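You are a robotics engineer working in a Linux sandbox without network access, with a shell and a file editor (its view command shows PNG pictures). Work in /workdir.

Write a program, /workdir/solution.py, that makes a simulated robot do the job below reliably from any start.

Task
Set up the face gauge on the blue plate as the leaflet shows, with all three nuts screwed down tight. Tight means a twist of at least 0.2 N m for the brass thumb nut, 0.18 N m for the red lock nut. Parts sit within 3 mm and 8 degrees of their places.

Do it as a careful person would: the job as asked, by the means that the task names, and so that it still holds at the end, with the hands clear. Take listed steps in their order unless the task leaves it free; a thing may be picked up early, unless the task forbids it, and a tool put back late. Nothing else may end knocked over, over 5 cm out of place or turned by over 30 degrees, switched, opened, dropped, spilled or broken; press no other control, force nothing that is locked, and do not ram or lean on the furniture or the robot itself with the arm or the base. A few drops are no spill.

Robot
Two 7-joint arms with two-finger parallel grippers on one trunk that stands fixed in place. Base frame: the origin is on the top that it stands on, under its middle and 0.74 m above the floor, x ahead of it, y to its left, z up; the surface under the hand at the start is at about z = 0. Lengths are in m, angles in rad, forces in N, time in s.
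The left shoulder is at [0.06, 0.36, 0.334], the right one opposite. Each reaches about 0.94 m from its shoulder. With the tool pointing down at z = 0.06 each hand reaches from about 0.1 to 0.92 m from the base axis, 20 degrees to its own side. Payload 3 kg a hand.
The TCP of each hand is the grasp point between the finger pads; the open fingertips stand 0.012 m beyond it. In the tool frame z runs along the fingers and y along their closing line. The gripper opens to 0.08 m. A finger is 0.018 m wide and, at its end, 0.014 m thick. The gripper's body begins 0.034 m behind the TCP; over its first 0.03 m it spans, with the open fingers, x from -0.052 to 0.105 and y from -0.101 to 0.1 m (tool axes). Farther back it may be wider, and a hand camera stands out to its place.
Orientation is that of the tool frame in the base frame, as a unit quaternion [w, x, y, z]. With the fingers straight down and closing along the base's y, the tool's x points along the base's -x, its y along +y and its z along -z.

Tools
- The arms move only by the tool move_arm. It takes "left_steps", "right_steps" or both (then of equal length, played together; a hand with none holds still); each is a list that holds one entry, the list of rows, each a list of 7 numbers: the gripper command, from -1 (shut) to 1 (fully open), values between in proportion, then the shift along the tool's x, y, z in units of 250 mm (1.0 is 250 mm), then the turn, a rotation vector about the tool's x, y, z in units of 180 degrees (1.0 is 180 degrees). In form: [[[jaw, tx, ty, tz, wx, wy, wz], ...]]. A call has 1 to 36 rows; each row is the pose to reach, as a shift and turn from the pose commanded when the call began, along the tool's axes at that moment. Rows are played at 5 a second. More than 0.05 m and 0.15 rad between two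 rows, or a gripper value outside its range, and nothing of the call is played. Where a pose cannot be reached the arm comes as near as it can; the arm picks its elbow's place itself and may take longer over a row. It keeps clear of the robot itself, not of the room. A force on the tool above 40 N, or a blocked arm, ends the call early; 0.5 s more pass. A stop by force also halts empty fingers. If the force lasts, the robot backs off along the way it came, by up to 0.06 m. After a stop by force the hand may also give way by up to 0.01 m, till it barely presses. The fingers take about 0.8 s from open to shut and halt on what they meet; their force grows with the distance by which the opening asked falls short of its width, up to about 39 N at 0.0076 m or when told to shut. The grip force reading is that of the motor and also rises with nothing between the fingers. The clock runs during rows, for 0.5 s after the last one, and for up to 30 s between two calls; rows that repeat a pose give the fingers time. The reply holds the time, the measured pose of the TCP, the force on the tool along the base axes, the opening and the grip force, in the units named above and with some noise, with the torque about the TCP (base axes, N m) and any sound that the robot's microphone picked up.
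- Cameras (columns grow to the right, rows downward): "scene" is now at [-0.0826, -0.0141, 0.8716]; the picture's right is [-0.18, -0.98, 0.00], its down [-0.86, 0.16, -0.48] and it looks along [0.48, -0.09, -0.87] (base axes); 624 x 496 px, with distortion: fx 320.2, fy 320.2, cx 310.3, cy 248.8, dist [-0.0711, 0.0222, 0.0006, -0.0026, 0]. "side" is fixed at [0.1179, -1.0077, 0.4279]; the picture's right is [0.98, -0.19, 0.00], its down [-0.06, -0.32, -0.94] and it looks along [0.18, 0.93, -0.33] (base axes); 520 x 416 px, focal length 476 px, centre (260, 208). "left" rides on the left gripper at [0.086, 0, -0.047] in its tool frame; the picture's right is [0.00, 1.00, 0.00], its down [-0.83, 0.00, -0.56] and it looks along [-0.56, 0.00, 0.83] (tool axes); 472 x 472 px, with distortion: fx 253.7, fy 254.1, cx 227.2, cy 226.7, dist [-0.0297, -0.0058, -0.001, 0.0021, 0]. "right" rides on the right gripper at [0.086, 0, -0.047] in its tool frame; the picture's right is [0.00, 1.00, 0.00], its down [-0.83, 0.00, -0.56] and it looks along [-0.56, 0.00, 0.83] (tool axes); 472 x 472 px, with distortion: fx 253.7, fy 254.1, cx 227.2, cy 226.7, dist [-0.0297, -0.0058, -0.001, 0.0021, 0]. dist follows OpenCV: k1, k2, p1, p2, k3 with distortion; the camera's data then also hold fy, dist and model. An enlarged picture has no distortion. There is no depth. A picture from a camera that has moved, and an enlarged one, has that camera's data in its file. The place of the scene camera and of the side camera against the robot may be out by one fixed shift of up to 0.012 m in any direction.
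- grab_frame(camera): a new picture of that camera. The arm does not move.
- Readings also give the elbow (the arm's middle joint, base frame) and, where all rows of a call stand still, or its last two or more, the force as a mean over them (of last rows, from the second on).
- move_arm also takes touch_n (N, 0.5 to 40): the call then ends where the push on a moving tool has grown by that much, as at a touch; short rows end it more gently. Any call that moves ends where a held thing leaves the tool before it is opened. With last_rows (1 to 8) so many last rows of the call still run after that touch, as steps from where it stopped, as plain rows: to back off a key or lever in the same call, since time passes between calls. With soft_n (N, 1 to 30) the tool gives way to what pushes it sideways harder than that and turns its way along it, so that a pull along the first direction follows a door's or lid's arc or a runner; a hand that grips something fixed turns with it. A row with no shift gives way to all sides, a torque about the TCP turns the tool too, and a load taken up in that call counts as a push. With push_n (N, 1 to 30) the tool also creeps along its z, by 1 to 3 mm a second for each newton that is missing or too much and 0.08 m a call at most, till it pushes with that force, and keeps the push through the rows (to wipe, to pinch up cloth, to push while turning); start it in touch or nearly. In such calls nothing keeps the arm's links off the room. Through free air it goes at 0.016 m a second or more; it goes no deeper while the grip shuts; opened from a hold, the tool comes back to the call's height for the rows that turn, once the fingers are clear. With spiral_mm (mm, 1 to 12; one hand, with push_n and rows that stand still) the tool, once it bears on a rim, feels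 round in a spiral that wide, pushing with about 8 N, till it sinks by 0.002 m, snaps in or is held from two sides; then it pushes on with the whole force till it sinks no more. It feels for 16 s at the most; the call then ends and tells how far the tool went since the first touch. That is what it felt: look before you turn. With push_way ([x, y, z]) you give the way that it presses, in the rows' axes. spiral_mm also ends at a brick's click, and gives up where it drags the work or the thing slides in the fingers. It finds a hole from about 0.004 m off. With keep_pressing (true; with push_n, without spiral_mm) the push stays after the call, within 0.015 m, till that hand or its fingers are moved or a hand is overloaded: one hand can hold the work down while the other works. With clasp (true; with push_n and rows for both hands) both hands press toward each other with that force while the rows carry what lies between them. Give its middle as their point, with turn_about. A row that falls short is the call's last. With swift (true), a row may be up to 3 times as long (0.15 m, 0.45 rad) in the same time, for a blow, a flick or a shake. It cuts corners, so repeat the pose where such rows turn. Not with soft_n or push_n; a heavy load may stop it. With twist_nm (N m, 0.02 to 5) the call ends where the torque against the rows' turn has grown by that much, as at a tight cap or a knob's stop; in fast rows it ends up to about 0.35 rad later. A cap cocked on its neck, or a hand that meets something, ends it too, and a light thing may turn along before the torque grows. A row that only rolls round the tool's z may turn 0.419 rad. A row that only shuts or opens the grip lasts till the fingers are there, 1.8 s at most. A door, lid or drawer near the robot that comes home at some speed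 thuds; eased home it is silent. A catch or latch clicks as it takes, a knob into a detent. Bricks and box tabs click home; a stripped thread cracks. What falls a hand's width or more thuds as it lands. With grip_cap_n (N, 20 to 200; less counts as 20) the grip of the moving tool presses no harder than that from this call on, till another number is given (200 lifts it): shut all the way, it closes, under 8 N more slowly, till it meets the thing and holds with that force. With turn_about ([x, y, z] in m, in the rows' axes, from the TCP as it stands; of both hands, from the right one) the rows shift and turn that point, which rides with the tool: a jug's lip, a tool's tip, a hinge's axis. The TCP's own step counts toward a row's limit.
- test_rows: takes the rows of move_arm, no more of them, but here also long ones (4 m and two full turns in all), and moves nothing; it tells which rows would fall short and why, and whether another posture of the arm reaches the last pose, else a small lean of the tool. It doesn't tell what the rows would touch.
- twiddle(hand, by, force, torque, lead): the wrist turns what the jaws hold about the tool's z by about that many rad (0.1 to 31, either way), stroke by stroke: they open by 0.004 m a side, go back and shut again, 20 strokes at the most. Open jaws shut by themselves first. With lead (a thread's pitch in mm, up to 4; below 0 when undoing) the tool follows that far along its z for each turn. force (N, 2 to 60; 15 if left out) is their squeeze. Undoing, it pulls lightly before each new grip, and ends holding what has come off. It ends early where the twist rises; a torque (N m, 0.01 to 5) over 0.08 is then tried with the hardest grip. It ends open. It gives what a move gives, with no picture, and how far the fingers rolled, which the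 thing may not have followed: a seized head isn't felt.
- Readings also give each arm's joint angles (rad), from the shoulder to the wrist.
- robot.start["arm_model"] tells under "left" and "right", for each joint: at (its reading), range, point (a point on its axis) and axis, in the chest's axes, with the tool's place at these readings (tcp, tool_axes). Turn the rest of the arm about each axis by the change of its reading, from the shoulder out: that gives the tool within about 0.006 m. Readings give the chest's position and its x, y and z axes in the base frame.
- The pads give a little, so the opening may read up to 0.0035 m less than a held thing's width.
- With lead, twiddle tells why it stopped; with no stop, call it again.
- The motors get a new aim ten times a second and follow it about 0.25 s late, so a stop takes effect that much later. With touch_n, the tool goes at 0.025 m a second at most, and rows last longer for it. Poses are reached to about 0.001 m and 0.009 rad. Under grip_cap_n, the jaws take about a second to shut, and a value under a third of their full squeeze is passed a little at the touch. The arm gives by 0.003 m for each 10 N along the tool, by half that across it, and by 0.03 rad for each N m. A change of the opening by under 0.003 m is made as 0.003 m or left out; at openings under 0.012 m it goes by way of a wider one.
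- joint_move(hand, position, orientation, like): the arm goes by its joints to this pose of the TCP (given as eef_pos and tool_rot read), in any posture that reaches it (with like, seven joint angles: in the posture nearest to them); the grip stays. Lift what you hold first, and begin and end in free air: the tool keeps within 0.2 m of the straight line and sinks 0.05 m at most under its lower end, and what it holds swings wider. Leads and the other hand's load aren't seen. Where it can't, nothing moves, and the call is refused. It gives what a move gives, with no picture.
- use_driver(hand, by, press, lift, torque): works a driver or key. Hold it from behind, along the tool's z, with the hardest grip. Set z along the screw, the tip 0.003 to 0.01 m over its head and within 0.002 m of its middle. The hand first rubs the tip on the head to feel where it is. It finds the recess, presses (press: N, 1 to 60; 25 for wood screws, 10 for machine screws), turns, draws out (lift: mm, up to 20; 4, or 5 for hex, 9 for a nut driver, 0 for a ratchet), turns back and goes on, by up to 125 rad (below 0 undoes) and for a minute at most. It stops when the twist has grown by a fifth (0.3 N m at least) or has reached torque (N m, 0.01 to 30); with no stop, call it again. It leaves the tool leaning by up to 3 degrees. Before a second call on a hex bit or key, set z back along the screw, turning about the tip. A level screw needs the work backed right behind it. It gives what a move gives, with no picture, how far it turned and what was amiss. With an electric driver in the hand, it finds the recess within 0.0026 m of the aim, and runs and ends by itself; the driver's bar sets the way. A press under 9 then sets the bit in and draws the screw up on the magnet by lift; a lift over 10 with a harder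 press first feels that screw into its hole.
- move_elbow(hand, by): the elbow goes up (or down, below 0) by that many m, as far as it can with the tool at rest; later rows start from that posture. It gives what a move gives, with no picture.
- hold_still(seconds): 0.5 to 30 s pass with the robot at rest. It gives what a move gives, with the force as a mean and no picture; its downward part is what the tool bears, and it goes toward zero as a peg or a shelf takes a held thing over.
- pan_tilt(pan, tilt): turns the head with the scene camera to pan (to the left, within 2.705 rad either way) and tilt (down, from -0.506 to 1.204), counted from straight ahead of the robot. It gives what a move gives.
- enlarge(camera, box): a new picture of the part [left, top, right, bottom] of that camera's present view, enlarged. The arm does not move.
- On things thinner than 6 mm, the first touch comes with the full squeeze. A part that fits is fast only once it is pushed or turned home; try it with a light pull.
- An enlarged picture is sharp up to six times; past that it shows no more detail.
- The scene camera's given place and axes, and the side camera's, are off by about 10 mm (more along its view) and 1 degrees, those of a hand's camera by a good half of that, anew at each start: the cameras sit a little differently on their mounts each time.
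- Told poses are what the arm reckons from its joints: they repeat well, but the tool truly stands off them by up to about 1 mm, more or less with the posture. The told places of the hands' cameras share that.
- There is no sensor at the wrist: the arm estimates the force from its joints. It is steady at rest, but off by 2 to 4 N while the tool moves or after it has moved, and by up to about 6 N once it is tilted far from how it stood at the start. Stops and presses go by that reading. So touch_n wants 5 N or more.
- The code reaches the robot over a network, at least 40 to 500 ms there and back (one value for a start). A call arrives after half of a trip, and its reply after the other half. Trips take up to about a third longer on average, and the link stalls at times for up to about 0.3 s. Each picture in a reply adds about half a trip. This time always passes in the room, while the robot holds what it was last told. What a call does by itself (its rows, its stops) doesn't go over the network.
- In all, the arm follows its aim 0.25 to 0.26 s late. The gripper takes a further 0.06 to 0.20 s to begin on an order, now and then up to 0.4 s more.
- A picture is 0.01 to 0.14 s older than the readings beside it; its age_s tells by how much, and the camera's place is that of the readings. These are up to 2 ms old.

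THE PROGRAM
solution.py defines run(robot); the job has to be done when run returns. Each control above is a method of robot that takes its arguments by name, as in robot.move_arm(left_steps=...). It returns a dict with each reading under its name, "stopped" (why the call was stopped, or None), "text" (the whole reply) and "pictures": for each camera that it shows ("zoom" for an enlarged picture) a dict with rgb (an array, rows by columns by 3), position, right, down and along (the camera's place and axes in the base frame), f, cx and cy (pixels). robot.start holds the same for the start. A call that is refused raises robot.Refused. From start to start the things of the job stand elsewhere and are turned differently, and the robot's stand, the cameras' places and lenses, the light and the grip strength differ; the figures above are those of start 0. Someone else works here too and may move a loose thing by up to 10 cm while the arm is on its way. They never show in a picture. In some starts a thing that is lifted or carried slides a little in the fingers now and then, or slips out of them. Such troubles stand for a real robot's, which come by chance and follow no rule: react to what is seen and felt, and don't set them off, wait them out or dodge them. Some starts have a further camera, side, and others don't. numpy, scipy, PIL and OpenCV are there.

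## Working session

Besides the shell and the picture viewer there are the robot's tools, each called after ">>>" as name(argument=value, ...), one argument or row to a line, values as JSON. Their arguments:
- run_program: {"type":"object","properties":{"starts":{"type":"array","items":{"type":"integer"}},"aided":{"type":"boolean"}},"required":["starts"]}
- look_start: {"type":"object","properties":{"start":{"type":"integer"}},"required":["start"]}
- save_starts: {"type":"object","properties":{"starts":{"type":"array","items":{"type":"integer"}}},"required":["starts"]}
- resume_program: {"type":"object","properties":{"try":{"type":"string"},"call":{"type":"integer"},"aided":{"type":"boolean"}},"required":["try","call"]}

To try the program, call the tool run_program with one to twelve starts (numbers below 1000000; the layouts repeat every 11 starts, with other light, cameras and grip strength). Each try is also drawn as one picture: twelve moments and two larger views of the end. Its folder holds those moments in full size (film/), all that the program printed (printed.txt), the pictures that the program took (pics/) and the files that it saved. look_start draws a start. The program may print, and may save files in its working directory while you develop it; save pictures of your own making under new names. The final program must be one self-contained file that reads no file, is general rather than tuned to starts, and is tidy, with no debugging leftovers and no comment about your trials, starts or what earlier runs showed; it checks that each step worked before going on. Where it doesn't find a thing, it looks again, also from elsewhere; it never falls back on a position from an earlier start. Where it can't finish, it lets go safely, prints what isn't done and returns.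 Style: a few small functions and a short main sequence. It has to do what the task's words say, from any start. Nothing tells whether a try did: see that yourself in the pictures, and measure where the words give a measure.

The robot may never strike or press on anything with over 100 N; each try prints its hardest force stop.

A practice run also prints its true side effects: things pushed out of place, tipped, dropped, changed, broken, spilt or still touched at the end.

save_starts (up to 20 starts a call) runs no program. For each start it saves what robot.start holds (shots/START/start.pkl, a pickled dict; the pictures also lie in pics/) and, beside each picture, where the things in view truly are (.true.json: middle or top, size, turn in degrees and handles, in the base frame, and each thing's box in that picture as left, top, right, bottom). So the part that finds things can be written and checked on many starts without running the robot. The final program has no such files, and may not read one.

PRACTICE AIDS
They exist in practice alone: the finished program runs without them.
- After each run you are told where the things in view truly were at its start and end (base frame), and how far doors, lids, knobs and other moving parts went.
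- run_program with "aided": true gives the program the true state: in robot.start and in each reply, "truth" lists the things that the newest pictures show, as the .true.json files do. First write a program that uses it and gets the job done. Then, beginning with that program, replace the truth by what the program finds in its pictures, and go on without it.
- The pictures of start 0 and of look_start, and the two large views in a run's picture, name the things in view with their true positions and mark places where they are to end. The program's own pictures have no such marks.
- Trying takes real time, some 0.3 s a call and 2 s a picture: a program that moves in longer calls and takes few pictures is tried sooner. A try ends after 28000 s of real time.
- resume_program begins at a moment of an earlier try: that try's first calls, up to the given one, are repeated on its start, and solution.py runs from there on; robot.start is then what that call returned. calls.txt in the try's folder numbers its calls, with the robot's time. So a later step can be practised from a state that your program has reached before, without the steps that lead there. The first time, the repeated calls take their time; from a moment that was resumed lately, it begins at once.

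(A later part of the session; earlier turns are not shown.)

```bash
cd /workdir && cat src/70_handling.py src/75_taking.py
```

```text
# ---------------------------------------------------------------- close looks

def inspect(bench, arm, thing):
    """Sets right the poses of a loose thing and its neighbours from a close look; the thing is lost if it is not there."""
    view = arm.look(thing.corners(), border=0.025)
    for other in bench.loose():
        if other is not thing and view.inside(view.project(other.corners())).mean() > 0.3:
            score, T = Finder(view, bench.solids(other)).best(other.kind, other.pose)
            if score > 0.5 and gap(T, other.pose)[0] < 5 * MM:
                other.pose = T
    finder = Finder(view, bench.solids(thing))
    options = finder.polished(thing.kind, thing.pose, 0) + finder.candidates(thing.kind, finder.view.project(thing.middle()).astype(int), 0.012)
    options += finder.polished(thing.kind, max(options, key=lambda option: option[0])[1], 0.01)
    score, T = max(options, key=lambda option: option[0])
    log("inspect", view.number, thing.kind.name, [round(float(s), 2) for s, _ in options], ((apply(T, thing.shape.middle) - thing.middle()) / MM).round(1), T[2, :3].round(2))  # DEBUG
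    if score < 0.42:
        bench.ghosts.append(thing.middle())
        raise Lost(thing, thing.middle(), f"the {thing.kind.name} is not where it was seen")
    thing.pose, thing.examined = thing.kind.nearest(T, thing.pose), True


IN_FINGERS = np.array([2 * MM, 0.2 * MM, 2 * MM, 0.01, 0.1, 0.01])


def measure_load(bench, arm):
    """Finds how the held part really sits between the fingers."""
    thing = arm.load
    view = arm.look(apply(arm.tool @ thing.in_hand, thing.shape.corners), border=0.008).within(arm.tool)
    view = view.reduced(9000 / view.scale(np.zeros(3)))
    starts = [np.eye(4)] + [shift(x * MM, 0, z * MM) @ turn(pitch * Y)
                            for x, z, pitch in itertools.product((0, -3, 3), (0, 3, 6, 9), (0, -0.25, 0.25))]
    options = []
    for start in starts:
        T = fit([view], thing.shape, start @ thing.in_hand, IN_FINGERS, (14, 10, 7, 5, 4, 3, 2))
        options.append((support([view], thing.shape, T), T))
        if options[0][0] > 0.55:
            break
    score, T = max(options, key=lambda option: option[0])
    log("in hand", view.number, thing.kind.name, score, len(options), (change(thing.in_hand, T) / [MM, MM, MM, DEG, DEG, DEG]).round(2))  # DEBUG
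    if score > 0.3:
        thing.in_hand = thing.kind.nearest(T, thing.in_hand)


NEARLY = np.array([MM, MM, 0.5 * MM, 0.002, 0.002, 0.004])
ON_POST = np.array([0.3 * MM, 0.3 * MM, 2 * MM, 0.008, 0.008, 0.02])
ON_COLUMN = np.array([MM, MM, 2 * MM, 0.03, 0.03, 0.03])
IN_SOCKET = np.array([0.1 * MM, 0.1 * MM, 0.1 * MM, 0.005, 0.005, 0.01])


def sight_column(bench, arm, plate, held):
    """The column's pose; as it has play in its socket, a view from above makes it true at the threaded tip."""
    column = next(thing for thing in bench.things if thing.shape is COLUMN)
    view = arm.look(column.corners(), border=0.005)
    view, covers, start = view.reduced(7000 / view.scale(column.middle())), held + bench.solids(column), plate @ inverse(bench.plate) @ column.pose
    T = fit([view], COLUMN, start, IN_SOCKET, (10, 7, 5, 4, 3, 2, 2), covers)
    T = T if support([view], COLUMN, T, covers) > 0.35 else start
    tips = [fit([view], COLUMN_TIP, shift(x, y) @ T, NEARLY * [1, 1, 0.2, 0.1, 0.1, 0.1], (5, 4, 3, 2, 2), held)
            for x, y in itertools.product((0, -1.2 * MM, 1.2 * MM), repeat=2)]
    score, tip = max(((support([view], COLUMN_TIP, tip, held), tip) for tip in tips), key=lambda option: option[0])
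    log("column", view.number, support([view], COLUMN, T, covers), (change(start, T) / [MM, MM, MM, DEG, DEG, DEG]).round(2), "tip", score, ((apply(tip, 0.08 * Z) - apply(start, 0.08 * Z)) / MM).round(2))  # DEBUG
    return tip if score > 0.5 and view.pose[2, 2] < -0.6 else T


def sight_seat(bench, arm, seat):
    """The seat's pose as this arm has it from where it is now."""
    held = [(arm.load.shape, arm.tool @ arm.load.in_hand)] if arm.load else []
    view = arm.look([seat_pose(bench, seat)[:3, 3], apply(bench.plate, PLATE.middle * [1, 1, 0])], border=0.075)
    covers = held + [solid for solid in bench.solids() if solid[0] is not PLATE]
    plate = fit([view], PLATE, bench.plate, NEARLY, (7, 5, 4, 3, 2, 2), covers)
    log("plate", view.number, support([view], PLATE, plate, covers), (change(bench.plate, plate) / [MM, MM, MM, DEG, DEG, DEG]).round(2))  # DEBUG
    if support([view], PLATE, plate, covers) < 0.3 or gap(plate, bench.plate)[0] > 3 * MM:
        plate = bench.plate
    return seat.pose(plate, sight_column(bench, arm, plate, held) if seat.on_column else None)


def height_in_seat(bench, arm, thing, seat):
    """Looks for a thing in its seat or part of the way into it; sets its pose and gives its height, or None."""
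    covers, start = bench.solids(thing), thing.kind.nearest(sight_seat(bench, arm, seat), thing.pose)
    view = arm.look([apply(shift(z=up) @ start, thing.shape.corners) for up in (0, seat.depth)], border=0.01)
    view, options = view.reduced(4500 / view.scale(start[:3, 3])), []
    for up in np.arange(0, seat.depth + MM, 3 * MM):
        T = fit([view], thing.shape, shift(z=up) @ start, ON_COLUMN if seat.on_column else ON_POST, (10, 8, 6, 5, 4, 3, 2, 2), covers)
        if np.linalg.norm(change(start, T)[:2]) < 3.5 * MM:
            options.append((support([view], thing.shape, T, covers) - 0.05 * (T[2, 3] - start[2, 3] > 2 * MM), T))
    score, T = max(options, key=lambda option: option[0], default=(0, start))
    log("seated", view.number, score, (change(start, T) / [MM, MM, MM, DEG, DEG, DEG]).round(2), "t", arm.reply["t"])  # DEBUG
    if score < 0.38:
        return None
    thing.pose = T
    return T[2, 3] - start[2, 3]


# ---------------------------------------------------------------- taking and leaving

HOME, TWIST_MARGIN = 1.8 * MM, 1.6


def close_in(arm, T):
    """Takes the open hand along its fingers to T, feeling for anything in the way; tells whether it got there."""
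    before = T @ shift(z=-0.028)
    if not arm.can_move(before, T):
        log("cannot", arm.name)  # DEBUG
        return False
    if arm.move(before, touch_n=12):
        arm.settle(before)
        arm.slide(T[:3, 3] - before[:3, 3], pace=0.004, hold=2, touch_n=8)
    log("in", arm.reply["stopped"], (change(T, arm.tool) / [MM, MM, MM, DEG, DEG, DEG]).round(2))  # DEBUG
    if gap(arm.tool, T)[0] < 2.5 * MM:
        return True
    arm.move(T @ shift(z=-LOOK_BACK))
    return False


def close_on(arm, thing, width):
    """Shuts the jaws on a thing; the reading that follows makes sure that it is between them."""
    arm.set_jaws(SHUT)
    log("closed", arm.name, arm.width / MM, "of", width / MM, arm.reply[f"{arm.name}_grasp_force"], arm.force)  # DEBUG
    if not width - 4.2 * MM < arm.width < width + 2.5 * MM:
        arm.set_jaws(max(arm.width, width) + 8 * MM)
        arm.move(arm.tool @ shift(z=-LOOK_BACK), pace=0.012)
        raise Lost(thing, thing.middle(), f"the fingers did not close on the {thing.kind.name}")
    arm.load, arm.span, thing.in_hand = thing, width, inverse(arm.tool) @ thing.pose


def let_go(arm, play):
    """Opens the jaws just enough and draws the hand back along its fingers."""
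    arm.load = None
    arm.set_jaws(arm.span + play)
    arm.slide(-0.02 * arm.tool[:3, 2], pace=0.007, hold=0)
    arm.slide((0.02 - LOOK_BACK) * arm.tool[:3, 2])


def leave(arm, play):
    """Lets go of the held thing where it is."""
    thing = arm.load
    thing.pose, thing.in_hand = arm.tool @ thing.in_hand, None
    let_go(arm, play)


def held_grip(arm):
    return Grip(inverse(arm.load.in_hand), arm.span, 0.0)


def approach(bench, hold):
    """Brings the arm to the start of a hold's way; a hold that it cannot get to is not tried again."""
    if not bench.bring(hold.arm, hold.joints, hold.station.spot):
        bench.barred.append(hold)
        raise Trouble(f"the {hold.arm.name} arm found no way")


def pick(bench, thing, hold, plan):
    """Picks up a thing. After each close look at it, plan() gives the hold anew."""
    for _ in range(4):
        arm = hold.arm
        log("hold", thing.kind.name, thing.middle(), arm.name, describe(hold.grip), hold.cost, hold.play)  # DEBUG
        approach(bench, hold)
        arm.set_jaws(hold.grip.width + hold.play)
        inspect(bench, arm, thing)
        last, hold = hold, plan()
        if hold is None:
            return
        if hold.arm is arm and np.less(gap(arm.tool, hold.tool @ shift(z=-LOOK_BACK)), (0.025, 0.3)).all():
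            break
    else:
        bench.barred.append(hold)
        return
    if abs(hold.grip.width + hold.play - last.grip.width - last.play) > MM:
        arm.set_jaws(hold.grip.width + hold.play)
    if not close_in(arm, hold.tool):
        bench.barred.append(hold)
        bench.doubt = thing.middle()
        raise Trouble(f"the hand did not get to the {thing.kind.name}")
    close_on(arm, thing, hold.grip.width)
    thing.tries = 0
    arm.slide(hold.station.rise[1], pace=0.007, hold=0)
    arm.slide(hold.station.rise[-1] - hold.station.rise[1])


def lower(arm, goal, above, force):
    """Lowers the held part from that height over its goal until it is there or bears on something; gives the height left."""
    tip = arm.load.in_hand[:3, 3]
    arm.move(shift(z=above) @ goal)
    arm.settle(shift(z=above) @ goal, tip)
    arm.slide(-(above + 0.3 * MM) * Z, pace=0.003, hold=2, touch_n=force)
    log("lowered", bool(arm.reply["stopped"]), ((apply(arm.tool, tip) - apply(goal, tip)) / MM).round(2), arm.force)  # DEBUG
    return arm.tool[2, 3] - goal[2, 3]


def feel_in(arm, goal):
    """Feels round for the hole with the part pressed on its rim; gives the height left."""
    arm.play(arm.rows([arm.tool], hold=3), push_n=10, spiral_mm=3, push_way=(-arm.tool[2, :3]).tolist())
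    log("spiral", arm.reply["stopped"], (change(goal, arm.tool)[:3] / MM).round(2), arm.force)  # DEBUG
    return arm.tool[2, 3] - goal[2, 3]


def press_home(arm, seat, goal):
    """Lowers the held part into its seat, feeling for the way in if it bears on the rim."""
    if lower(arm, goal, seat.depth + 0.004, 12) > HOME and feel_in(arm, goal) > HOME:
        name = arm.load.kind.name
        arm.slide((goal[2, 3] + seat.depth + 0.018 - arm.tool[2, 3]) * Z, pace=0.01)
        raise Trouble(f"the {name} did not go into its seat")


def twiddle(arm, seat, by):
    """Turns the nut between the jaws by so many radians at most; tells whether it has become tight."""
    arm.read(arm.robot.twiddle(hand=arm.name, by=by, force=15, torque=TWIST_MARGIN * seat.twist, lead=math.copysign(seat.lead, by)))
    log("twiddle", arm.tool[:3, 3], arm.force, arm.joints[6], arm.width, brief(arm.reply))  # DEBUG
    return "torque asked for" in (arm.reply["stopped"] or "")


def screw_down(bench, arm, seat, goal):
    """Runs the held nut down its thread and tightens it; tells whether it is tight at the foot of the thread."""
    if lower(arm, goal, seat.depth + 0.004, 6) > seat.depth - 2 * MM:
        feel_in(arm, goal)
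    thing, grip = arm.load, held_grip(arm)
    thing.pose, thing.in_hand, arm.load = arm.tool @ thing.in_hand, None, None
    for _ in range(3):
        tight = False
        for _ in range(6):
            if not tight and arm.tool[2, 3] > goal[2, 3] - 2.5 * MM:
                tight = twiddle(arm, seat, 31)
        thing.pose = thing.kind.nearest(thing.pose, arm.tool @ inverse(grip.tool))
        let_go(arm, TWIDDLE_PLAY)
        height = height_in_seat(bench, arm, thing, seat)
        if height is None:
            raise Lost(thing, goal[:3, 3], f"the {thing.kind.name} is not on its thread")
        if tight and height < 4 * MM:
            return True
        if close_in(arm, thing.pose @ shift(*-grip.tool[:2, 3]) @ grip.tool) and tight:
            twiddle(arm, seat, -2 * math.pi)
    let_go(arm, TWIDDLE_PLAY)
    return False


def insert(bench, arm, seat, hold):
    """Puts the held part in its seat, and makes sure by touch and by eye that it is home."""
    thing = arm.load
    thing.tries += 1
    approach(bench, hold)
    arm.move(shift(z=seat.depth + 0.018) @ hold.tool)
    place = sight_seat(bench, arm, seat)
    measure_load(bench, arm)
    goal = thing.kind.nearest(place, arm.tool @ thing.in_hand) @ inverse(thing.in_hand)
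    if np.greater(gap(goal, hold.tool), (4 * MM, 0.06)).any():
        return
    if seat.lead:
        home = screw_down(bench, arm, seat, goal)
    else:
        press_home(arm, seat, goal)
        leave(arm, hold.play)
        height = height_in_seat(bench, arm, thing, seat)
        if height is None:
            raise Lost(thing, place[:3, 3], f"the {thing.kind.name} does not show in its seat")
        home = height < 4 * MM
    if home:
        seat.fill(thing, seat_pose(bench, seat))


def put_down(bench, arm):
    """Lays the held thing on a free spot of the table."""
    thing = arm.load
    measure_load(bench, arm)
    hold = spare_station(bench, thing, arm.tool[:3, 3]).hold(arm, held_grip(arm))
    if hold is None:
        bench.barred.clear()
        raise Trouble(f"there is no room to lay the {thing.kind.name} down")
    approach(bench, hold)
    lower(arm, hold.tool, 0.012, 8)
    leave(arm, 10 * MM)
    thing.pose, thing.examined, thing.shifts = hold.tool @ inverse(hold.grip.tool), False, thing.shifts + 1
    thing.pose[2, 3] -= thing.corners()[:, 2].min()


def plan_take(bench, giver, target):
    """The grip with which the other hand can take the held thing over and bring it to the target, or None."""
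    give = held_grip(giver)
    best = two_handed(bench, giver.load.kind, [(0.0, give)], lambda _: [Hold(0.0, giver, give)], target)
    return best and best[2]


def hand_over(bench, giver, take, target):
    """Passes the held thing to the other hand."""
    thing, taker = giver.load, bench.other(giver)
    thing.tries += 1
    log("hand over", describe(held_grip(giver)), describe(take))  # DEBUG
    bench.park(taker)
    if not any(travel(giver, bench.obstacles(giver), joints) for _, _, joints in meetings(bench, giver, held_grip(giver), take)[:4]):
        raise Trouble("the hands found no place to meet")
    measure_load(bench, giver)
    T = giver.tool @ thing.in_hand
    way = [T @ take.tool @ shift(z=-back) for back in (LOOK_BACK, 0)]
    posture = crowding(held_grip(giver), take) < np.inf and bench.obstacles(taker).posture(taker, *way, hands=False)
    if not posture:
        raise Trouble("the other hand cannot come to the part")
    taker.set_jaws(take.width + 8 * MM)
    bench.go(taker, posture[1])
    view, covers = taker.look(apply(T, thing.shape.corners), border=0.012), [(fingers(round(giver.width, 4)), giver.tool)]
    view = view.reduced(6000 / view.scale(T[:3, 3]))
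    seen = fit([view], thing.shape, T, NEARLY * [1, 1, 2, 3, 3, 1.5], (16, 12, 9, 7, 5, 4, 3, 2), covers)
    log("offered", view.number, support([view], thing.shape, seen, covers), (change(T, seen) / [MM, MM, MM, DEG, DEG, DEG]).round(2))  # DEBUG
    thing.pose = thing.kind.nearest(seen, T) if support([view], thing.shape, seen, covers) > 0.3 else T
    giver.read(taker.reply)
    if not close_in(taker, thing.pose @ take.tool):
        raise Trouble("the other hand did not get to the part")
    close_on(taker, thing, take.width)
    giver.read(taker.reply)
    let_go(giver, 5 * MM)
    bench.park(giver)
```

```bash
cd /workdir && cat src/65_seats.py src/60_bench.py
```

```text
# ---------------------------------------------------------------- the leaflet

class Seat:
    """Where a part belongs: on the plate or on the column (mm), how deep it goes in, and for a nut its thread and twist."""

    def __init__(self, name, x, y, z, depth, yaw=0, on_column=False, lead=0.0, twist=0.0):
        self.kind, self.place = KINDS[name], shift(x * MM, y * MM, z * MM) @ turn(yaw * DEG * Z)
        self.depth, self.on_column, self.lead, self.twist, self.thing = depth * MM, on_column, lead, twist, None

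    def pose(self, plate, column):
        return (KINDS["column"].nearest(column, plate) if self.on_column else plate) @ self.place

    def fill(self, thing, T):
        self.thing, thing.seated, thing.pose = thing, True, T


def leaflet_steps():
    """The seats of each step of the leaflet, in its order."""
    return [[Seat("button", *hole, 0, 12) for hole in BUTTON_HOLES],
            [Seat("pilot", 0, 0, 0, 15.4)],
            [Seat("ring", 0, 0, 12, 22)],
            [Seat("sleeve", *stud, 0, 51.4) for stud in STUDS],
            [Seat("clamp", *stud, 27.4, 24, yaw=-90 * np.sign(stud[1])) for stud in STUDS],
            [Seat("brass nut", *stud, 38.4, 13, lead=1.25, twist=0.2) for stud in STUDS],
            [Seat("column", *SOCKET, 0, 17)],
            [Seat("dial", 0, 0, 58.2, 26.2, on_column=True)],
            [Seat("red nut", 0, 0, 72.1, 12.3, on_column=True, lead=1.0, twist=0.18)]]


def seat_pose(bench, seat):
    column = next((thing.pose for thing in bench.things if thing.shape is COLUMN), None)
    return seat.pose(bench.plate, column)


def seat_station(bench, thing, seat, above=0.0):
    poses = shift(z=above) @ seat_pose(bench, seat) @ symmetries(thing.kind)
    return Station(bench, thing, poses, seat.depth, turning=seat.lead > 0)


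def own_station(bench, thing):
    return Station(bench, thing, thing.pose @ symmetries(thing.kind), taking=True)


def spare_station(bench, thing, near):
    """A free spot on the table a little way from a point, with all the ways in which a thing may be laid there."""
    spots = block(range(190, 461, 30), range(-420, 421, 30), [0])
    room = cKDTree(Obstacles(bench.solids()).points[:, :2]).query(spots[:, :2])[0] - thing.shape.radius
    spot = spots[np.argmin(np.abs(np.linalg.norm((spots - near)[:, :2], axis=1) - 0.06) - 10 * np.minimum(room, 0.09))]
    rests = [shift(z=0.5 * MM) @ thing.kind.lying(up, 0) @ S for up in thing.kind.rests
             for S in symmetries(thing.kind)[:1 if abs(up[2]) > 0.99 else None]]
    options = [(T, 0) for T in rests] + [(shift(z=2 * MM) @ T, 4) for T in rests if thing.in_hand is not None]
    if thing.in_hand is not None:
        # As a last resort it is let go just over the table, however it hangs from the fingers.
        reach = max(apply(thing.in_hand, thing.shape.corners)[:, 2].max(), 0.012)
        options.append((shift(z=reach + 2 * MM) @ DOWN @ thing.in_hand, 20))
    options = [(turn(yaw * DEG * Z) @ T, cost) for T, cost in options for yaw in range(0, 360, 30)]
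    poses = [shift(*(spot - apply(T, thing.shape.middle))[:2]) @ T for T, _ in options]
    return Station(bench, thing, poses, costs=np.array([cost for _, cost in options]))


def plan_pick(bench, thing, seat):
    """The hold with which to pick up a thing so that it can go to its seat, by a hand-over if need be; or None."""
    source, target = own_station(bench, thing), seat_station(bench, thing, seat)
    best = one_handed(bench.arms, thing.kind, source, target)
    log("direct", best and best[0])  # DEBUG
    if not best or best[0] > 14:
        best = two_handed(bench, thing.kind, ranked(thing.kind, source),
                          lambda grip: [hold for hold in (source.hold(arm, grip) for arm in bench.arms) if hold], target,
                          best[0] - 2 if best else TOO_COSTLY) or best
        log("relay", best and (best[0], *map(describe, best[2:])))  # DEBUG


def plan_shift(bench, thing):
    """The hold with which to pick up a thing so that it can be laid on a free spot; or None."""
    best = one_handed(bench.arms, thing.kind, own_station(bench, thing), spare_station(bench, thing, thing.middle()))


# ---------------------------------------------------------------- the bench

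class Thing:
    """One thing on the bench or in a hand."""

    def __init__(self, kind, T):
        self.kind, self.shape, self.pose = kind, kind.shape, T
        self.in_hand, self.seated, self.examined = None, False, False
        self.tries, self.shifts = 0, 0

    def middle(self):
        return apply(self.pose, self.shape.middle)

    def corners(self):
        return apply(self.pose, self.shape.corners)


# Until the bench has been seen, all the room that its things could take is kept clear.
UNSEEN_PARTS = Shape([block((150, 560), (-230, 560), (100, 110)), block((150, 560), (-560, -230), (100, 110))], step=0.05, spacing=0.02)
UNSEEN_LEAFLET = Shape([np.vstack([block((490, 800), (-480, 480), (0,)), block((600, 800), (-480, 480), (262,))])], step=0.05, spacing=0.02)


class Bench:
    """What is known of the bench, and the two arms that work at it."""

    def __init__(self, robot):
        self.robot, self.arms = robot, [Arm(robot, name) for name in ("left", "right")]
        self.fixtures = {MAST: [np.eye(4)], FOOT: [arm.foot for arm in self.arms], UNSEEN_PARTS: [np.eye(4)], UNSEEN_LEAFLET: [np.eye(4)]}
        self.things, self.plate, self.head_mount = [], None, np.eye(4)
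        # Places where nothing was on a closer look, holds that failed, and a place where things were not as expected.
        self.ghosts, self.barred, self.doubt = [], [], None
        # What may be standing in a seat unseen; the arms keep off it on their ways.
        self.unsure = []

    def other(self, arm):
        return self.arms[arm is self.arms[0]]

    def holder(self):
        return next((arm for arm in self.arms if arm.load), None)

    def solids(self, *without):
        """Everything that stands on the table, as (shape, pose) pairs."""
        return ([(shape, T) for shape, places in self.fixtures.items() for T in places]
                + [(thing.shape, thing.pose) for thing in self.things if thing.in_hand is None and thing not in without])

    def loose(self, kind=None):
        return [thing for thing in self.things if not thing.seated and thing.in_hand is None and kind in (None, thing.kind)]

    def missing(self, kind):
        return COUNTS.get(kind.name, 1) - sum(thing.kind is kind for thing in self.things)

    def obstacles(self, arm):
        other = self.other(arm)
        return Obstacles(self.solids() + self.unsure, other.balls(other.joints)[0])

    def room(self, arm, point, *without):
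        """The obstacles for an arm that works at a point while the other keeps aside."""
        other = self.other(arm)
        return Obstacles(self.solids(*without), other.balls(other.aside(point))[0])

    def go(self, arm, joints):
        if not travel(arm, self.obstacles(arm), joints):
            raise Trouble(f"the {arm.name} arm found no way")

    def park(self, arm):
        if not arm.is_at(PARKED) and not arm.is_at(RAISED):
            self.go(arm, PARKED)

    def bring(self, arm, joints, point):
        """Takes one arm to a posture for work at a point, with the other out of its way; tells whether it got there."""
        other = self.other(arm)
        self.park(other)
        if not other.is_at(other.aside(point)) and self.obstacles(arm).arm_gaps(arm, joints)[0, 3:].min() < 0.06:
            if not travel(other, self.obstacles(other), other.aside(point)):
                self.park(arm)
                self.go(other, other.aside(point))
        return travel(arm, self.obstacles(arm), joints)


def bench_picture(bench):
    """The whole bench as the head sees it past the parked arms, put together from six enlarged pictures."""
    robot, zoom = bench.robot, 4
    for arm in bench.arms:
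        bench.park(arm)
    plain = robot.grab_frame(camera="scene")["pictures"]["scene"]
    view = View("scene", plain, bench.head_mount)
    corners = view.project(BENCH * [1, 1.04, 1] - 0.02 * X)
    low, high = np.maximum(corners.min(0), 0), np.minimum(corners.max(0), view.size)
    tile = np.ceil(1.12 * ((high - low) / [3, 2] / view.size).max() * view.size)
    size, centre = (zoom * (high - low)).astype(int), zoom * (view.centre - low)
    total = np.zeros((size[1], size[0], 4), np.float32)
    for share in itertools.product((0, 0.5, 1), (0, 1)):
        corner = np.floor(low + np.maximum(high - low - tile, 0) * share)
        piece = robot.enlarge(camera="scene", box=[int(edge) for edge in np.r_[corner, corner + tile]])["pictures"]["zoom"]
        rgb, gain = np.asarray(piece["rgb"]), zoom * view.f / piece["f"]
        fade = np.outer(*(np.minimum(np.arange(count), np.arange(count)[::-1]) + 0.1 for count in rgb.shape[:2]))[..., None]
        warp = np.c_[gain * np.eye(2), centre - gain * np.array([piece["cx"], piece["cy"]])]
        total += cv2.warpAffine(np.dstack([rgb * fade, fade]).astype(np.float32), warp, size)
    rgb = (total[..., :3] / (total[..., 3:] + 1e-6)).round().astype(np.uint8)
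    view = View("scene", {**plain, "rgb": rgb, "f": zoom * view.f, "cx": centre[0], "cy": centre[1]}, bench.head_mount)
    view.balls = [ball for arm in bench.arms for ball in zip(arm.balls(arm.joints)[0], ALL_RADII)]
    record(view)  # DEBUG
    return view


def vantages(bench, arms, target, distance, yaws, tilts):
    """(cost, arm, posture) for the clear places from which a hand's camera looks at a point, the best first."""
    ring = target + np.vstack([circle(30, 0, sides=8), circle(70, 0, sides=12)])
    solids, found = bench.solids(), []
    for arm in arms:
        room = bench.room(arm, target)
        for yaw, tilt in itertools.product(yaws, tilts):
            R = turn(-arm.side * yaw * Z) @ DOWN @ turn(tilt * Y)
            T = pose(target - apply(R @ LENS, distance * Z)) @ R
            posture = room.posture(arm, T, near=arm.joints) if room.box_gaps(T, hand_boxes(WIDE_OPEN)).min() > 0.015 else None
            if posture:
                found.append((posture[0] + 10 * (1 - unhidden(ring, (T @ LENS)[:3, 3], solids).mean()), arm, posture[1]))
    return sorted(found, key=lambda option: option[0])


def take_vantage(bench, arms, target, distance, yaws=np.arange(8) * math.pi / 4, tilts=(0, 0.45, -0.25)):
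    """Takes one of these arms to a vantage; gives that arm, or None."""
    options = vantages(bench, arms, target, distance, yaws, tilts)[:3]
    return next((arm for _, arm, joints in options if bench.bring(arm, joints, target)), None)


def calibrate(bench, plate):
    """Finds the true mounts of the hands' cameras and the plate's pose, from three sides of the plate with each hand."""
    sightings = []
    for arm, (yaws, tilts) in itertools.product(bench.arms, (((0, 0.3, -0.3), [0]), ((0.2, 0.6, -0.2), [0.55]), ((2.8, 2.5, 2.2), [0, 0.2]))):
        if take_vantage(bench, [arm], apply(plate, PLATE.middle * [1, 1, 0]), 0.26, yaws, tilts):
            view = arm.look(apply(plate, PLATE.corners), border=0.012 if sightings else 0.035)
            score, seen = sight_plate(view, plate) if sightings else (0, None)
            seen = seen if score > 0.45 else find_plate(view)
            if seen is not None:
                sightings.append((view, seen))
                plate = shift(*seen[:2, 3], PLATE_TOP) @ turn(heading(seen) * Z)
    if any(sum(view.camera == arm.name for view, _ in sightings) < 2 for arm in bench.arms):
        raise Trouble("the hands' cameras could not be set up on the plate")
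    bench.plate, mounts = solve_mounts(sightings, plate)
    for arm in bench.arms:
        arm.mount = mounts[arm.name]


def collect(bench, finder, passes):
    """Adds the things that are missing and show in the finder's picture, the surest first."""
    for least, kinds in itertools.product(passes, LOOKALIKES):
        column = KINDS["column"]
        for rack in bench.loose(KINDS["rack"]) if column in kinds and bench.missing(column) else ():
            T = finder.fitted(COLUMN, rack.pose @ IN_RACK, RESTING)
            if support([finder.view], COLUMN, T, finder.known) > 0.4:
                bench.things.append(Thing(column, T))
                finder.account_for(COLUMN, T)
        wanted = {kind: bench.missing(kind) for kind in kinds if bench.missing(kind)}
        bench.things += [Thing(kind, T) for kind, T in finder.find(wanted, least)]


def survey(bench, view, passes):
    """Forgets the loose things that a picture should show and does not, then looks in it for all that is missing."""
    eye, loose = view.pose[:3, 3], sorted(bench.loose(), key=lambda thing: -thing.shape.radius)
    shown = [thing for thing in loose if view.inside(view.project(thing.corners()), 10).all()
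             and unhidden(thing.corners(), eye, bench.solids(thing) + view.covers).mean() > 0.6]
    finder = Finder(view, bench.solids(*shown), view.balls + [(ghost, 6 * MM) for ghost in bench.ghosts if view.camera == "scene"])
    for thing in shown:
        score, T = finder.best(thing.kind, thing.pose)
        log("check", thing.kind.name, score, gap(T, thing.pose)[0])  # DEBUG
        if score > min(passes) - 0.05:
            thing.pose = T if gap(T, thing.pose)[0] > 2 * MM else thing.pose
            finder.account_for(thing.shape, T)
        else:
            bench.things.remove(thing)
    collect(bench, finder, passes)


def glance(bench, point):
    """Surveys the table round a point with a hand's camera."""
    arm = take_vantage(bench, bench.arms, point * [1, 1, 0] + 0.02 * Z, 0.27)
    if arm:
        survey(bench, arm.look(point * [1, 1, 0] + 0.02 * Z, border=0.13), [0.52])


def search(bench, kinds, near):
    """Looks over the bench with the hands' cameras, from near a point outward, till nothing of these kinds is missing."""
    points = [np.array([x, y, 0]) for x in (0.12, 0.3, 0.48) for y in (-0.4, -0.2, 0, 0.2, 0.4) if x > 0.2 or abs(y) < 0.3]
    for point in sorted(points + [-0.15 * Y, 0.15 * Y], key=lambda point: np.linalg.norm(point - near)):
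        if any(bench.missing(kind) for kind in kinds):
            glance(bench, point)


def get_bearings(bench):
    """Finds the plate, sets up the cameras on it, and finds everything else."""
    for arm in bench.arms:
        arm.move(shift(z=max(0, 0.42 - arm.tool[2, 3])) @ arm.tool, pace=0.04)
    bench.robot.pan_tilt(pan=0.0, tilt=1.15)
    for _ in range(3):
        view = bench_picture(bench)
        seen = find_plate(view)
        if seen is not None:
            break
    else:
        raise Trouble("the blue plate was not found")
    calibrate(bench, shift(*seen[:2, 3], PLATE_TOP) @ turn(heading(seen) * Z))
    view.pose = bench.plate @ inverse(seen) @ view.pose
    bench.head_mount = inverse(view.told) @ view.pose
    bench.fixtures[PLATE] = bench.fixtures[LABEL] = [bench.plate]
    del bench.fixtures[UNSEEN_PARTS]
    leaflet = find_leaflet(view)
    if leaflet is not None:
        del bench.fixtures[UNSEEN_LEAFLET]
        bench.fixtures[LEAFLET] = [leaflet]
    survey(bench, view, (0.6, 0.38))
    search(bench, KINDS.values(), 0.1 * X)
```

```bash
cd /workdir && cat src/40_arms.py; cat /tmp/mock0.txt | tail
```

```text
# ---------------------------------------------------------------- kinematics

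# The right arm in modified Denavit-Hartenberg form (a, d, sign of the twist); the left is its mirror image.
LINKS = ((0, 0.333, 0), (0, 0, -1), (0, 0.316, 1), (0.0825, 0, 1), (-0.0825, 0.384, -1), (0, 0, 1), (0.088, 0, 1))
JOINT_SIGN = np.array([1, 1, 1, -1, 1, -1, 1])
JOINT_ZERO = np.array([0, 0, 0, 0, 0, math.pi, math.pi / 4])
FLANGE_TO_TOOL = shift(z=0.207) @ turn(135 * DEG * Z)
# Balls that cover the links: link, centre in its frame, radius.
BALLS = np.array([
    (0, 0, 0, -.19, .06), (0, 0, 0, -.13, .06), (0, 0, -.03, -.07, .06), (0, 0, -.06, 0, .06),
    (1, 0, 0, .06, .06), (1, 0, 0, 0, .06), (1, 0, -.07, .03, .06), (1, 0, -.13, 0, .06), (1, 0, -.19, 0, .06),
    (2, 0, 0, -.06, .06), (2, .04, .02, -.03, .06), (2, .0825, .055, 0, .058),
    (3, 0, 0, .055, .058), (3, 0, 0, 0, .058), (3, -.04, .04, .02, .058), (3, -.0825, .1, 0, .058),
    (4, 0, 0, -.22, .058), (4, 0, .05, -.18, .045), (4, 0, .08, -.13, .035), (4, 0, .085, -.07, .035),
    (4, 0, .075, 0, .055), (5, 0, 0, 0, .052), (5, .045, 0, 0, .05), (5, .088, .035, 0, .047),
    (5, .088, -.01, 0, .05), (6, 0, 0, .07, .048)])
BALL_LINK, BALL_RADIUS = BALLS[:, 0].astype(int), BALLS[:, 4]
# Balls that cover a hand, for keeping the two arms apart: centre in the tool frame, radius.
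HAND_BALLS = np.array([(0, y, z, r) for y in (-.07, -.025, .025, .07) for z, r in ((-.06, .036), (-.105, .042))]
                      + [(.09, 0, -.056, .022), (.055, 0, -.08, .02), (-.04, 0, -.06, .028), (0, 0, -.008, .022)])


def link_frames(joints):
    """Frames of the seven links and the tool, on the foot of a right arm, for rows of joint readings."""
    angles = np.atleast_2d(joints) * JOINT_SIGN + JOINT_ZERO
    frames, T = [], np.eye(4)
    for theta, (a, d, twist) in zip(angles.T, LINKS):
        spin = np.tile(np.eye(4), (len(theta), 1, 1))
        spin[:, :3, :3] = spins(theta)
        T = T @ (shift(x=a) @ turn(twist * math.pi / 2 * X) @ shift(z=d)) @ spin
        frames.append(T)
    return np.stack(frames + [T @ FLANGE_TO_TOOL], 1)


def spins(angles):
    c, s, zero = np.cos(angles), np.sin(angles), np.zeros_like(angles)
    return np.stack([c, -s, zero, s, c, zero, zero, zero, zero + 1], -1).reshape(-1, 3, 3)


def solve_joints(T, rolls):
    """Joint readings (rows) that put the tool of a right arm at T, for these readings of the last joint."""
    quarter = turn(math.pi / 2 * X)[:3, :3]
    flange, q7 = T @ inverse(FLANGE_TO_TOOL), rolls + JOINT_ZERO[6]
    R6 = flange[:3, :3] @ spins(-q7) @ quarter.T
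    v = np.einsum("nji,nj->ni", R6, 0.333 * Z - flange[:3, 3] + 0.088 * R6[:, :, 0])
    upper, fore = math.hypot(0.316, 0.0825), math.hypot(0.384, 0.0825)
    with np.errstate(invalid="ignore"):
        q4 = np.arccos((upper ** 2 + fore ** 2 - (v * v).sum(1)) / (2 * upper * fore))
        q4 += math.atan2(0.316, 0.0825) + math.atan2(0.384, 0.0825) - 2 * math.pi
        side = np.sign(0.0825 - 0.0825 * np.cos(q4) - 0.316 * np.sin(q4))
        span = np.arccos((0.0825 * np.sin(q4) - 0.316 * np.cos(q4) - 0.384) / np.hypot(v[:, 0], v[:, 1]))
    rows = []
    for bend in (1, -1):
        q6 = (np.arctan2(v[:, 0], v[:, 1]) + bend * span) % (2 * math.pi)
        q5 = np.arctan2(side * v[:, 2], side * (v[:, 0] * np.cos(q6) - v[:, 1] * np.sin(q6)))
        R3 = R6 @ spins(-q6) @ quarter.T @ spins(-q5) @ quarter @ spins(-q4) @ quarter.T
        for lean in (1, -1):
            rows.append(np.c_[np.arctan2(lean * R3[:, 1, 2], lean * R3[:, 0, 2]), lean * np.arccos(R3[:, 2, 2].clip(-1, 1)),
                              np.arctan2(lean * R3[:, 2, 1], -lean * R3[:, 2, 0]), q4, q5, q6, q7])
    rows = np.vstack(rows)
    return (rows[np.isfinite(rows).all(1)] - JOINT_ZERO) * JOINT_SIGN


def box_distance(points, boxes):
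    """The least distance from any of the points to each box; zero or less inside."""
    if not len(points):
        return np.ones(len(boxes))
    points, boxes = points.astype(np.float32).T[:, None], boxes.astype(np.float32).T[..., None]
    beyond = np.maximum(boxes[:, 0] - points, points - boxes[:, 1])
    outside = np.square(np.maximum(beyond, 0)).sum(0)
    return (np.sqrt(outside) + np.minimum(beyond.max(0), 0)).min(1)


def box_corners(boxes):
    return np.array([list(itertools.product(*box.T)) for box in boxes])


# ---------------------------------------------------------------- the arms

DOWN = turn(math.pi * Y)
LENS_AXIS = unit(np.array([-0.562, 0, 0.827]))
LENS = pose((0.0857, 0, -0.0473), np.c_[Y, np.cross(LENS_AXIS, Y), LENS_AXIS])
WIDE_OPEN, SHUT = 0.08, 0.0
# Where an idle arm waits: out to its side, or up high when the other has work before its foot.
PARKED, RAISED = np.array([(-1.15, -0.35, 0, 2.2, 0, 1.29, -0.4), (0.2, -0.6, 0, 1.55, 0, 1.6, 0)])


class Arm:
    """One arm with its hand and camera: what it can reach, and its plain moves."""

    def __init__(self, robot, name):
        self.robot, self.name = robot, name
        model = robot.start["arm_model"][name]
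        self.side = 1 if name == "left" else -1
        self.mirror = np.diag([1, -self.side, 1, 1])
        self.foot = shift(*np.add(robot.start["chest position"], model["point"][0]) - 0.333 * Z)
        self.limits = np.array(model["range"])
        self.mount, self.load, self.span, self.jaws = np.eye(4), None, 0.0, WIDE_OPEN
        self.read(robot.start)

    def read(self, reply):
        w, *xyz = reply[f"{self.name}_tool_rot"]
        self.tool = pose(reply[f"{self.name}_eef_pos"], Rotation.from_quat([*xyz, w]).as_matrix())
        self.joints = np.array(reply[f"{self.name}_joint angles"])
        self.width = reply[f"{self.name}_width"]
        self.force = np.array(reply[f"{self.name}_contact_force"])
        self.reply = reply
        if self.load and not self.span - 4.2 * MM < self.width < self.span + 2.5 * MM:
            thing, self.load = self.load, None
            raise Lost(thing, self.tool[:3, 3], f"the {thing.kind.name} is not in the fingers")
        return reply

    def frames(self, joints):
        return self.foot @ self.mirror @ link_frames(joints) @ self.mirror

    def balls(self, joints):
        """Centres of the balls that cover the links and the hand, for rows of joint readings."""
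        frames = self.frames(joints)
        local = np.c_[np.vstack([BALLS[:, 1:4] @ self.mirror[:3, :3], HAND_BALLS[:, :3]]), np.ones(len(ALL_RADII))]
        return np.einsum("nbij,bj->nbi", frames[:, ALL_LINKS, :3], local)

    def is_at(self, joints):
        return np.abs(self.joints - joints).max() < 0.3

    def aside(self, point):
        """The posture in which this arm leaves the most room for the other to work at a point."""
        x, y, _ = point - self.foot[:3, 3]
        return RAISED if math.hypot(x, y) < 0.3 and -self.side * y < 0.8 * x else PARKED

    def slack(self, joints):
        """How far each joint is from the ends of its range."""
        return np.minimum(joints - self.limits[:, 0], self.limits[:, 1] - joints)

    def postures(self, T, rolls=np.linspace(-3.58, 2.02, 113)):
        joints = solve_joints(self.mirror @ inverse(self.foot) @ T @ self.mirror, rolls)
        return joints[self.slack(joints).min(1) > 0.02]

    def strain(self, joints):
        """How awkward postures are: near the ends of the joints, or with the elbow and forearm rolled."""
        cramped = np.square(np.maximum(0.35 - self.slack(joints), 0)).sum(-1)
        return 20 * cramped + np.square(joints) @ [0.05, 0, 0.3, 0, 0.3, 0, 0]

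    def follow(self, joints, T):
        """The posture at T that the arm comes to from a posture close by, or None."""
        options = self.postures(T, joints[6] + np.linspace(-0.55, 0.55, 113))
        steps = np.linalg.norm(options - joints, axis=1)
        return options[steps.argmin()] if len(options) and steps.min() < 0.9 else None

    def rows(self, targets, jaws=None, pace=0.03, hold=1):
        """Rows of move_arm that take the tool through the targets in straight lines."""
        grip = float(np.clip((self.jaws if jaws is None else jaws) / 0.04 - 1, -1, 1))
        rows, last = [], np.zeros(6)
        for T in targets:
            goal = change(np.eye(4), inverse(self.tool) @ T)
            count = max(1, math.ceil(max(np.linalg.norm((goal - last)[:3]) / pace, np.linalg.norm((goal - last)[3:]) / 0.12)))
            rows += [last + (goal - last) * (i + 1) / count for i in range(count)]
            last = goal
        return [[grip, *(row[:3] / 0.25).tolist(), *(row[3:] / math.pi).tolist()] for row in rows + [last] * hold]

    def play(self, rows, **options):
        return self.read(self.robot.move_arm(**{f"{self.name}_steps": [rows]}, **options))

    def move(self, *targets, pace=0.03, hold=1, **options):
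        """Moves in straight lines; tells whether the arm got through unstopped."""
        return not self.play(self.rows(targets, pace=pace, hold=hold), **options)["stopped"]

    def can_move(self, *targets):
        return "every row" in self.robot.test_rows(**{f"{self.name}_steps": [self.rows(targets, hold=0)]})["text"]

    def slide(self, step, **options):
        """Shifts the tool without any turn, which the joints follow more finely."""
        return self.move(pose(step) @ self.tool, **options)

    def settle(self, T, point=(0, 0, 0)):
        """Shifts the tool till a point of its frame is where the pose T would have it."""
        for _ in range(4):
            miss = apply(T, point) - apply(self.tool, point)
            if np.linalg.norm(miss) < 0.35 * MM:
                return
            self.slide(0.8 * miss)

    def set_jaws(self, opening, **options):
        self.jaws = opening
        self.play(self.rows([self.tool]), **options)

    def jump(self, joints):
        """Goes by the joints to a posture; tells whether the robot took the order and got there."""
        T = self.frames(joints)[0, -1]
        *xyz, w = Rotation.from_matrix(T[:3, :3]).as_quat().tolist()
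        try:
            self.read(self.robot.joint_move(hand=self.name, position=T[:3, 3].tolist(), orientation=[w, *xyz],
                                            like=joints.tolist()))
        except self.robot.Refused as refusal:
            log(self.name, "refused", str(refusal)[:30], self.joints.round(2), joints.round(2))  # DEBUG
            return False
        if gap(self.tool, T)[0] > 0.003 or self.reply["stopped"] or np.abs(self.joints - joints).max() > 0.15: log(self.name, "jump short", self.reply["stopped"], (change(T, self.tool) / [MM, MM, MM, DEG, DEG, DEG]).round(1), joints.round(2), self.joints.round(2), brief(self.reply))  # DEBUG
        return gap(self.tool, T)[0] < 0.01

    def look(self, points, border=0.01):
        """An enlarged picture of these points by the hand's camera."""
        self.read(self.robot.hold_still(seconds=0.5))
        lens = {**self.robot.start["pictures"][self.name], **camera_data(self.tool @ LENS)}
        box = frame_box(View(self.name, lens, self.mount), points, border)
        picture = self.robot.enlarge(camera=self.name, box=box)["pictures"]["zoom"]
        # The camera's axes are told with more digits than the tool's, so the tool's turn is taken from them.
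        self.tool[:3, :3] = View(self.name, picture, self.mount).told[:3, :3] @ LENS[:3, :3].T
        view = View(self.name, {**picture, **camera_data(self.tool @ LENS)}, self.mount)
        view.tool, view.covers = self.tool.copy(), [(fingers(round(self.width, 4)), self.tool.copy())]
        record(view)  # DEBUG
        return view


ALL_LINKS = np.r_[BALL_LINK, np.full(len(HAND_BALLS), 7)]
ALL_RADII = np.r_[BALL_RADIUS, HAND_BALLS[:, 3]]


@functools.lru_cache(maxsize=64)
def hand_corners(opening):
    return box_corners(hand_boxes(opening + 4 * MM)).reshape(-1, 3)


@functools.lru_cache(maxsize=64)
def fingers(opening):
    """The two fingers as a shape that hides things from the hand's camera."""
    grown = hand_boxes(opening)[:6] + np.array([[-0.5, 0, -0.5], [0.5, 0, 0.5]]) * MM
    return Shape(list(box_corners(grown)), step=0.02, spacing=0.02)


def camera_data(T):
    return dict(position=T[:3, 3], right=T[:3, 0], down=T[:3, 1], along=T[:3, 2])


def frame_box(view, points, border):
    """The box of a whole picture that shows these points with a border round them."""
    points = np.reshape(points, (-1, 3))
    pixels = view.project(points)
    low, high = pixels.min(0), pixels.max(0)
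    share = np.clip(((high - low + 2 * border * view.scale(points.mean(0))) / view.size).max(), 1 / 6, 1)
    corner = np.clip((low + high - share * view.size) / 2, 0, (1 - share) * view.size)
    return [int(edge) for edge in np.r_[corner, corner + share * view.size]]
L3 s0 OK 276 s [2, 8, 65, 14, 29, 22, 19, 19, 11, 2, 23, 22, 3, 12, 23] {'move': 186, 'joint': 96, 'head': 1} 
    ['hand-over button', 'hand-over pilot'] 
    []
L5 s0 OK 265 s [2, 10, 9, 11, 106, 5, 9, 8, 1, 1, 15, 23, 2, 3, 60] {'move': 192, 'joint': 78, 'head': 1} 
    [] 
    ['short left [ 0.295 -0.01   0.127] *1', 'laid red nut [ 0.19  -0.24   0.008] 0.2 *2']
L4 s0 OK 224 s [2, 7, 8, 11, 16, 7, 29, 10, 2, 8, 18, 17, 3, 66, 22] {'move': 199, 'joint': 72, 'head': 1} 
    ['hand-over button'] 
    ['short right [ 0.225 -0.027  0.085] *1', 'laid clamp [ 0.28  -0.3    0.006] 0.2 *1', 'laid dial [ 0.37  -0.27   0.015] 0.2 *1']
```

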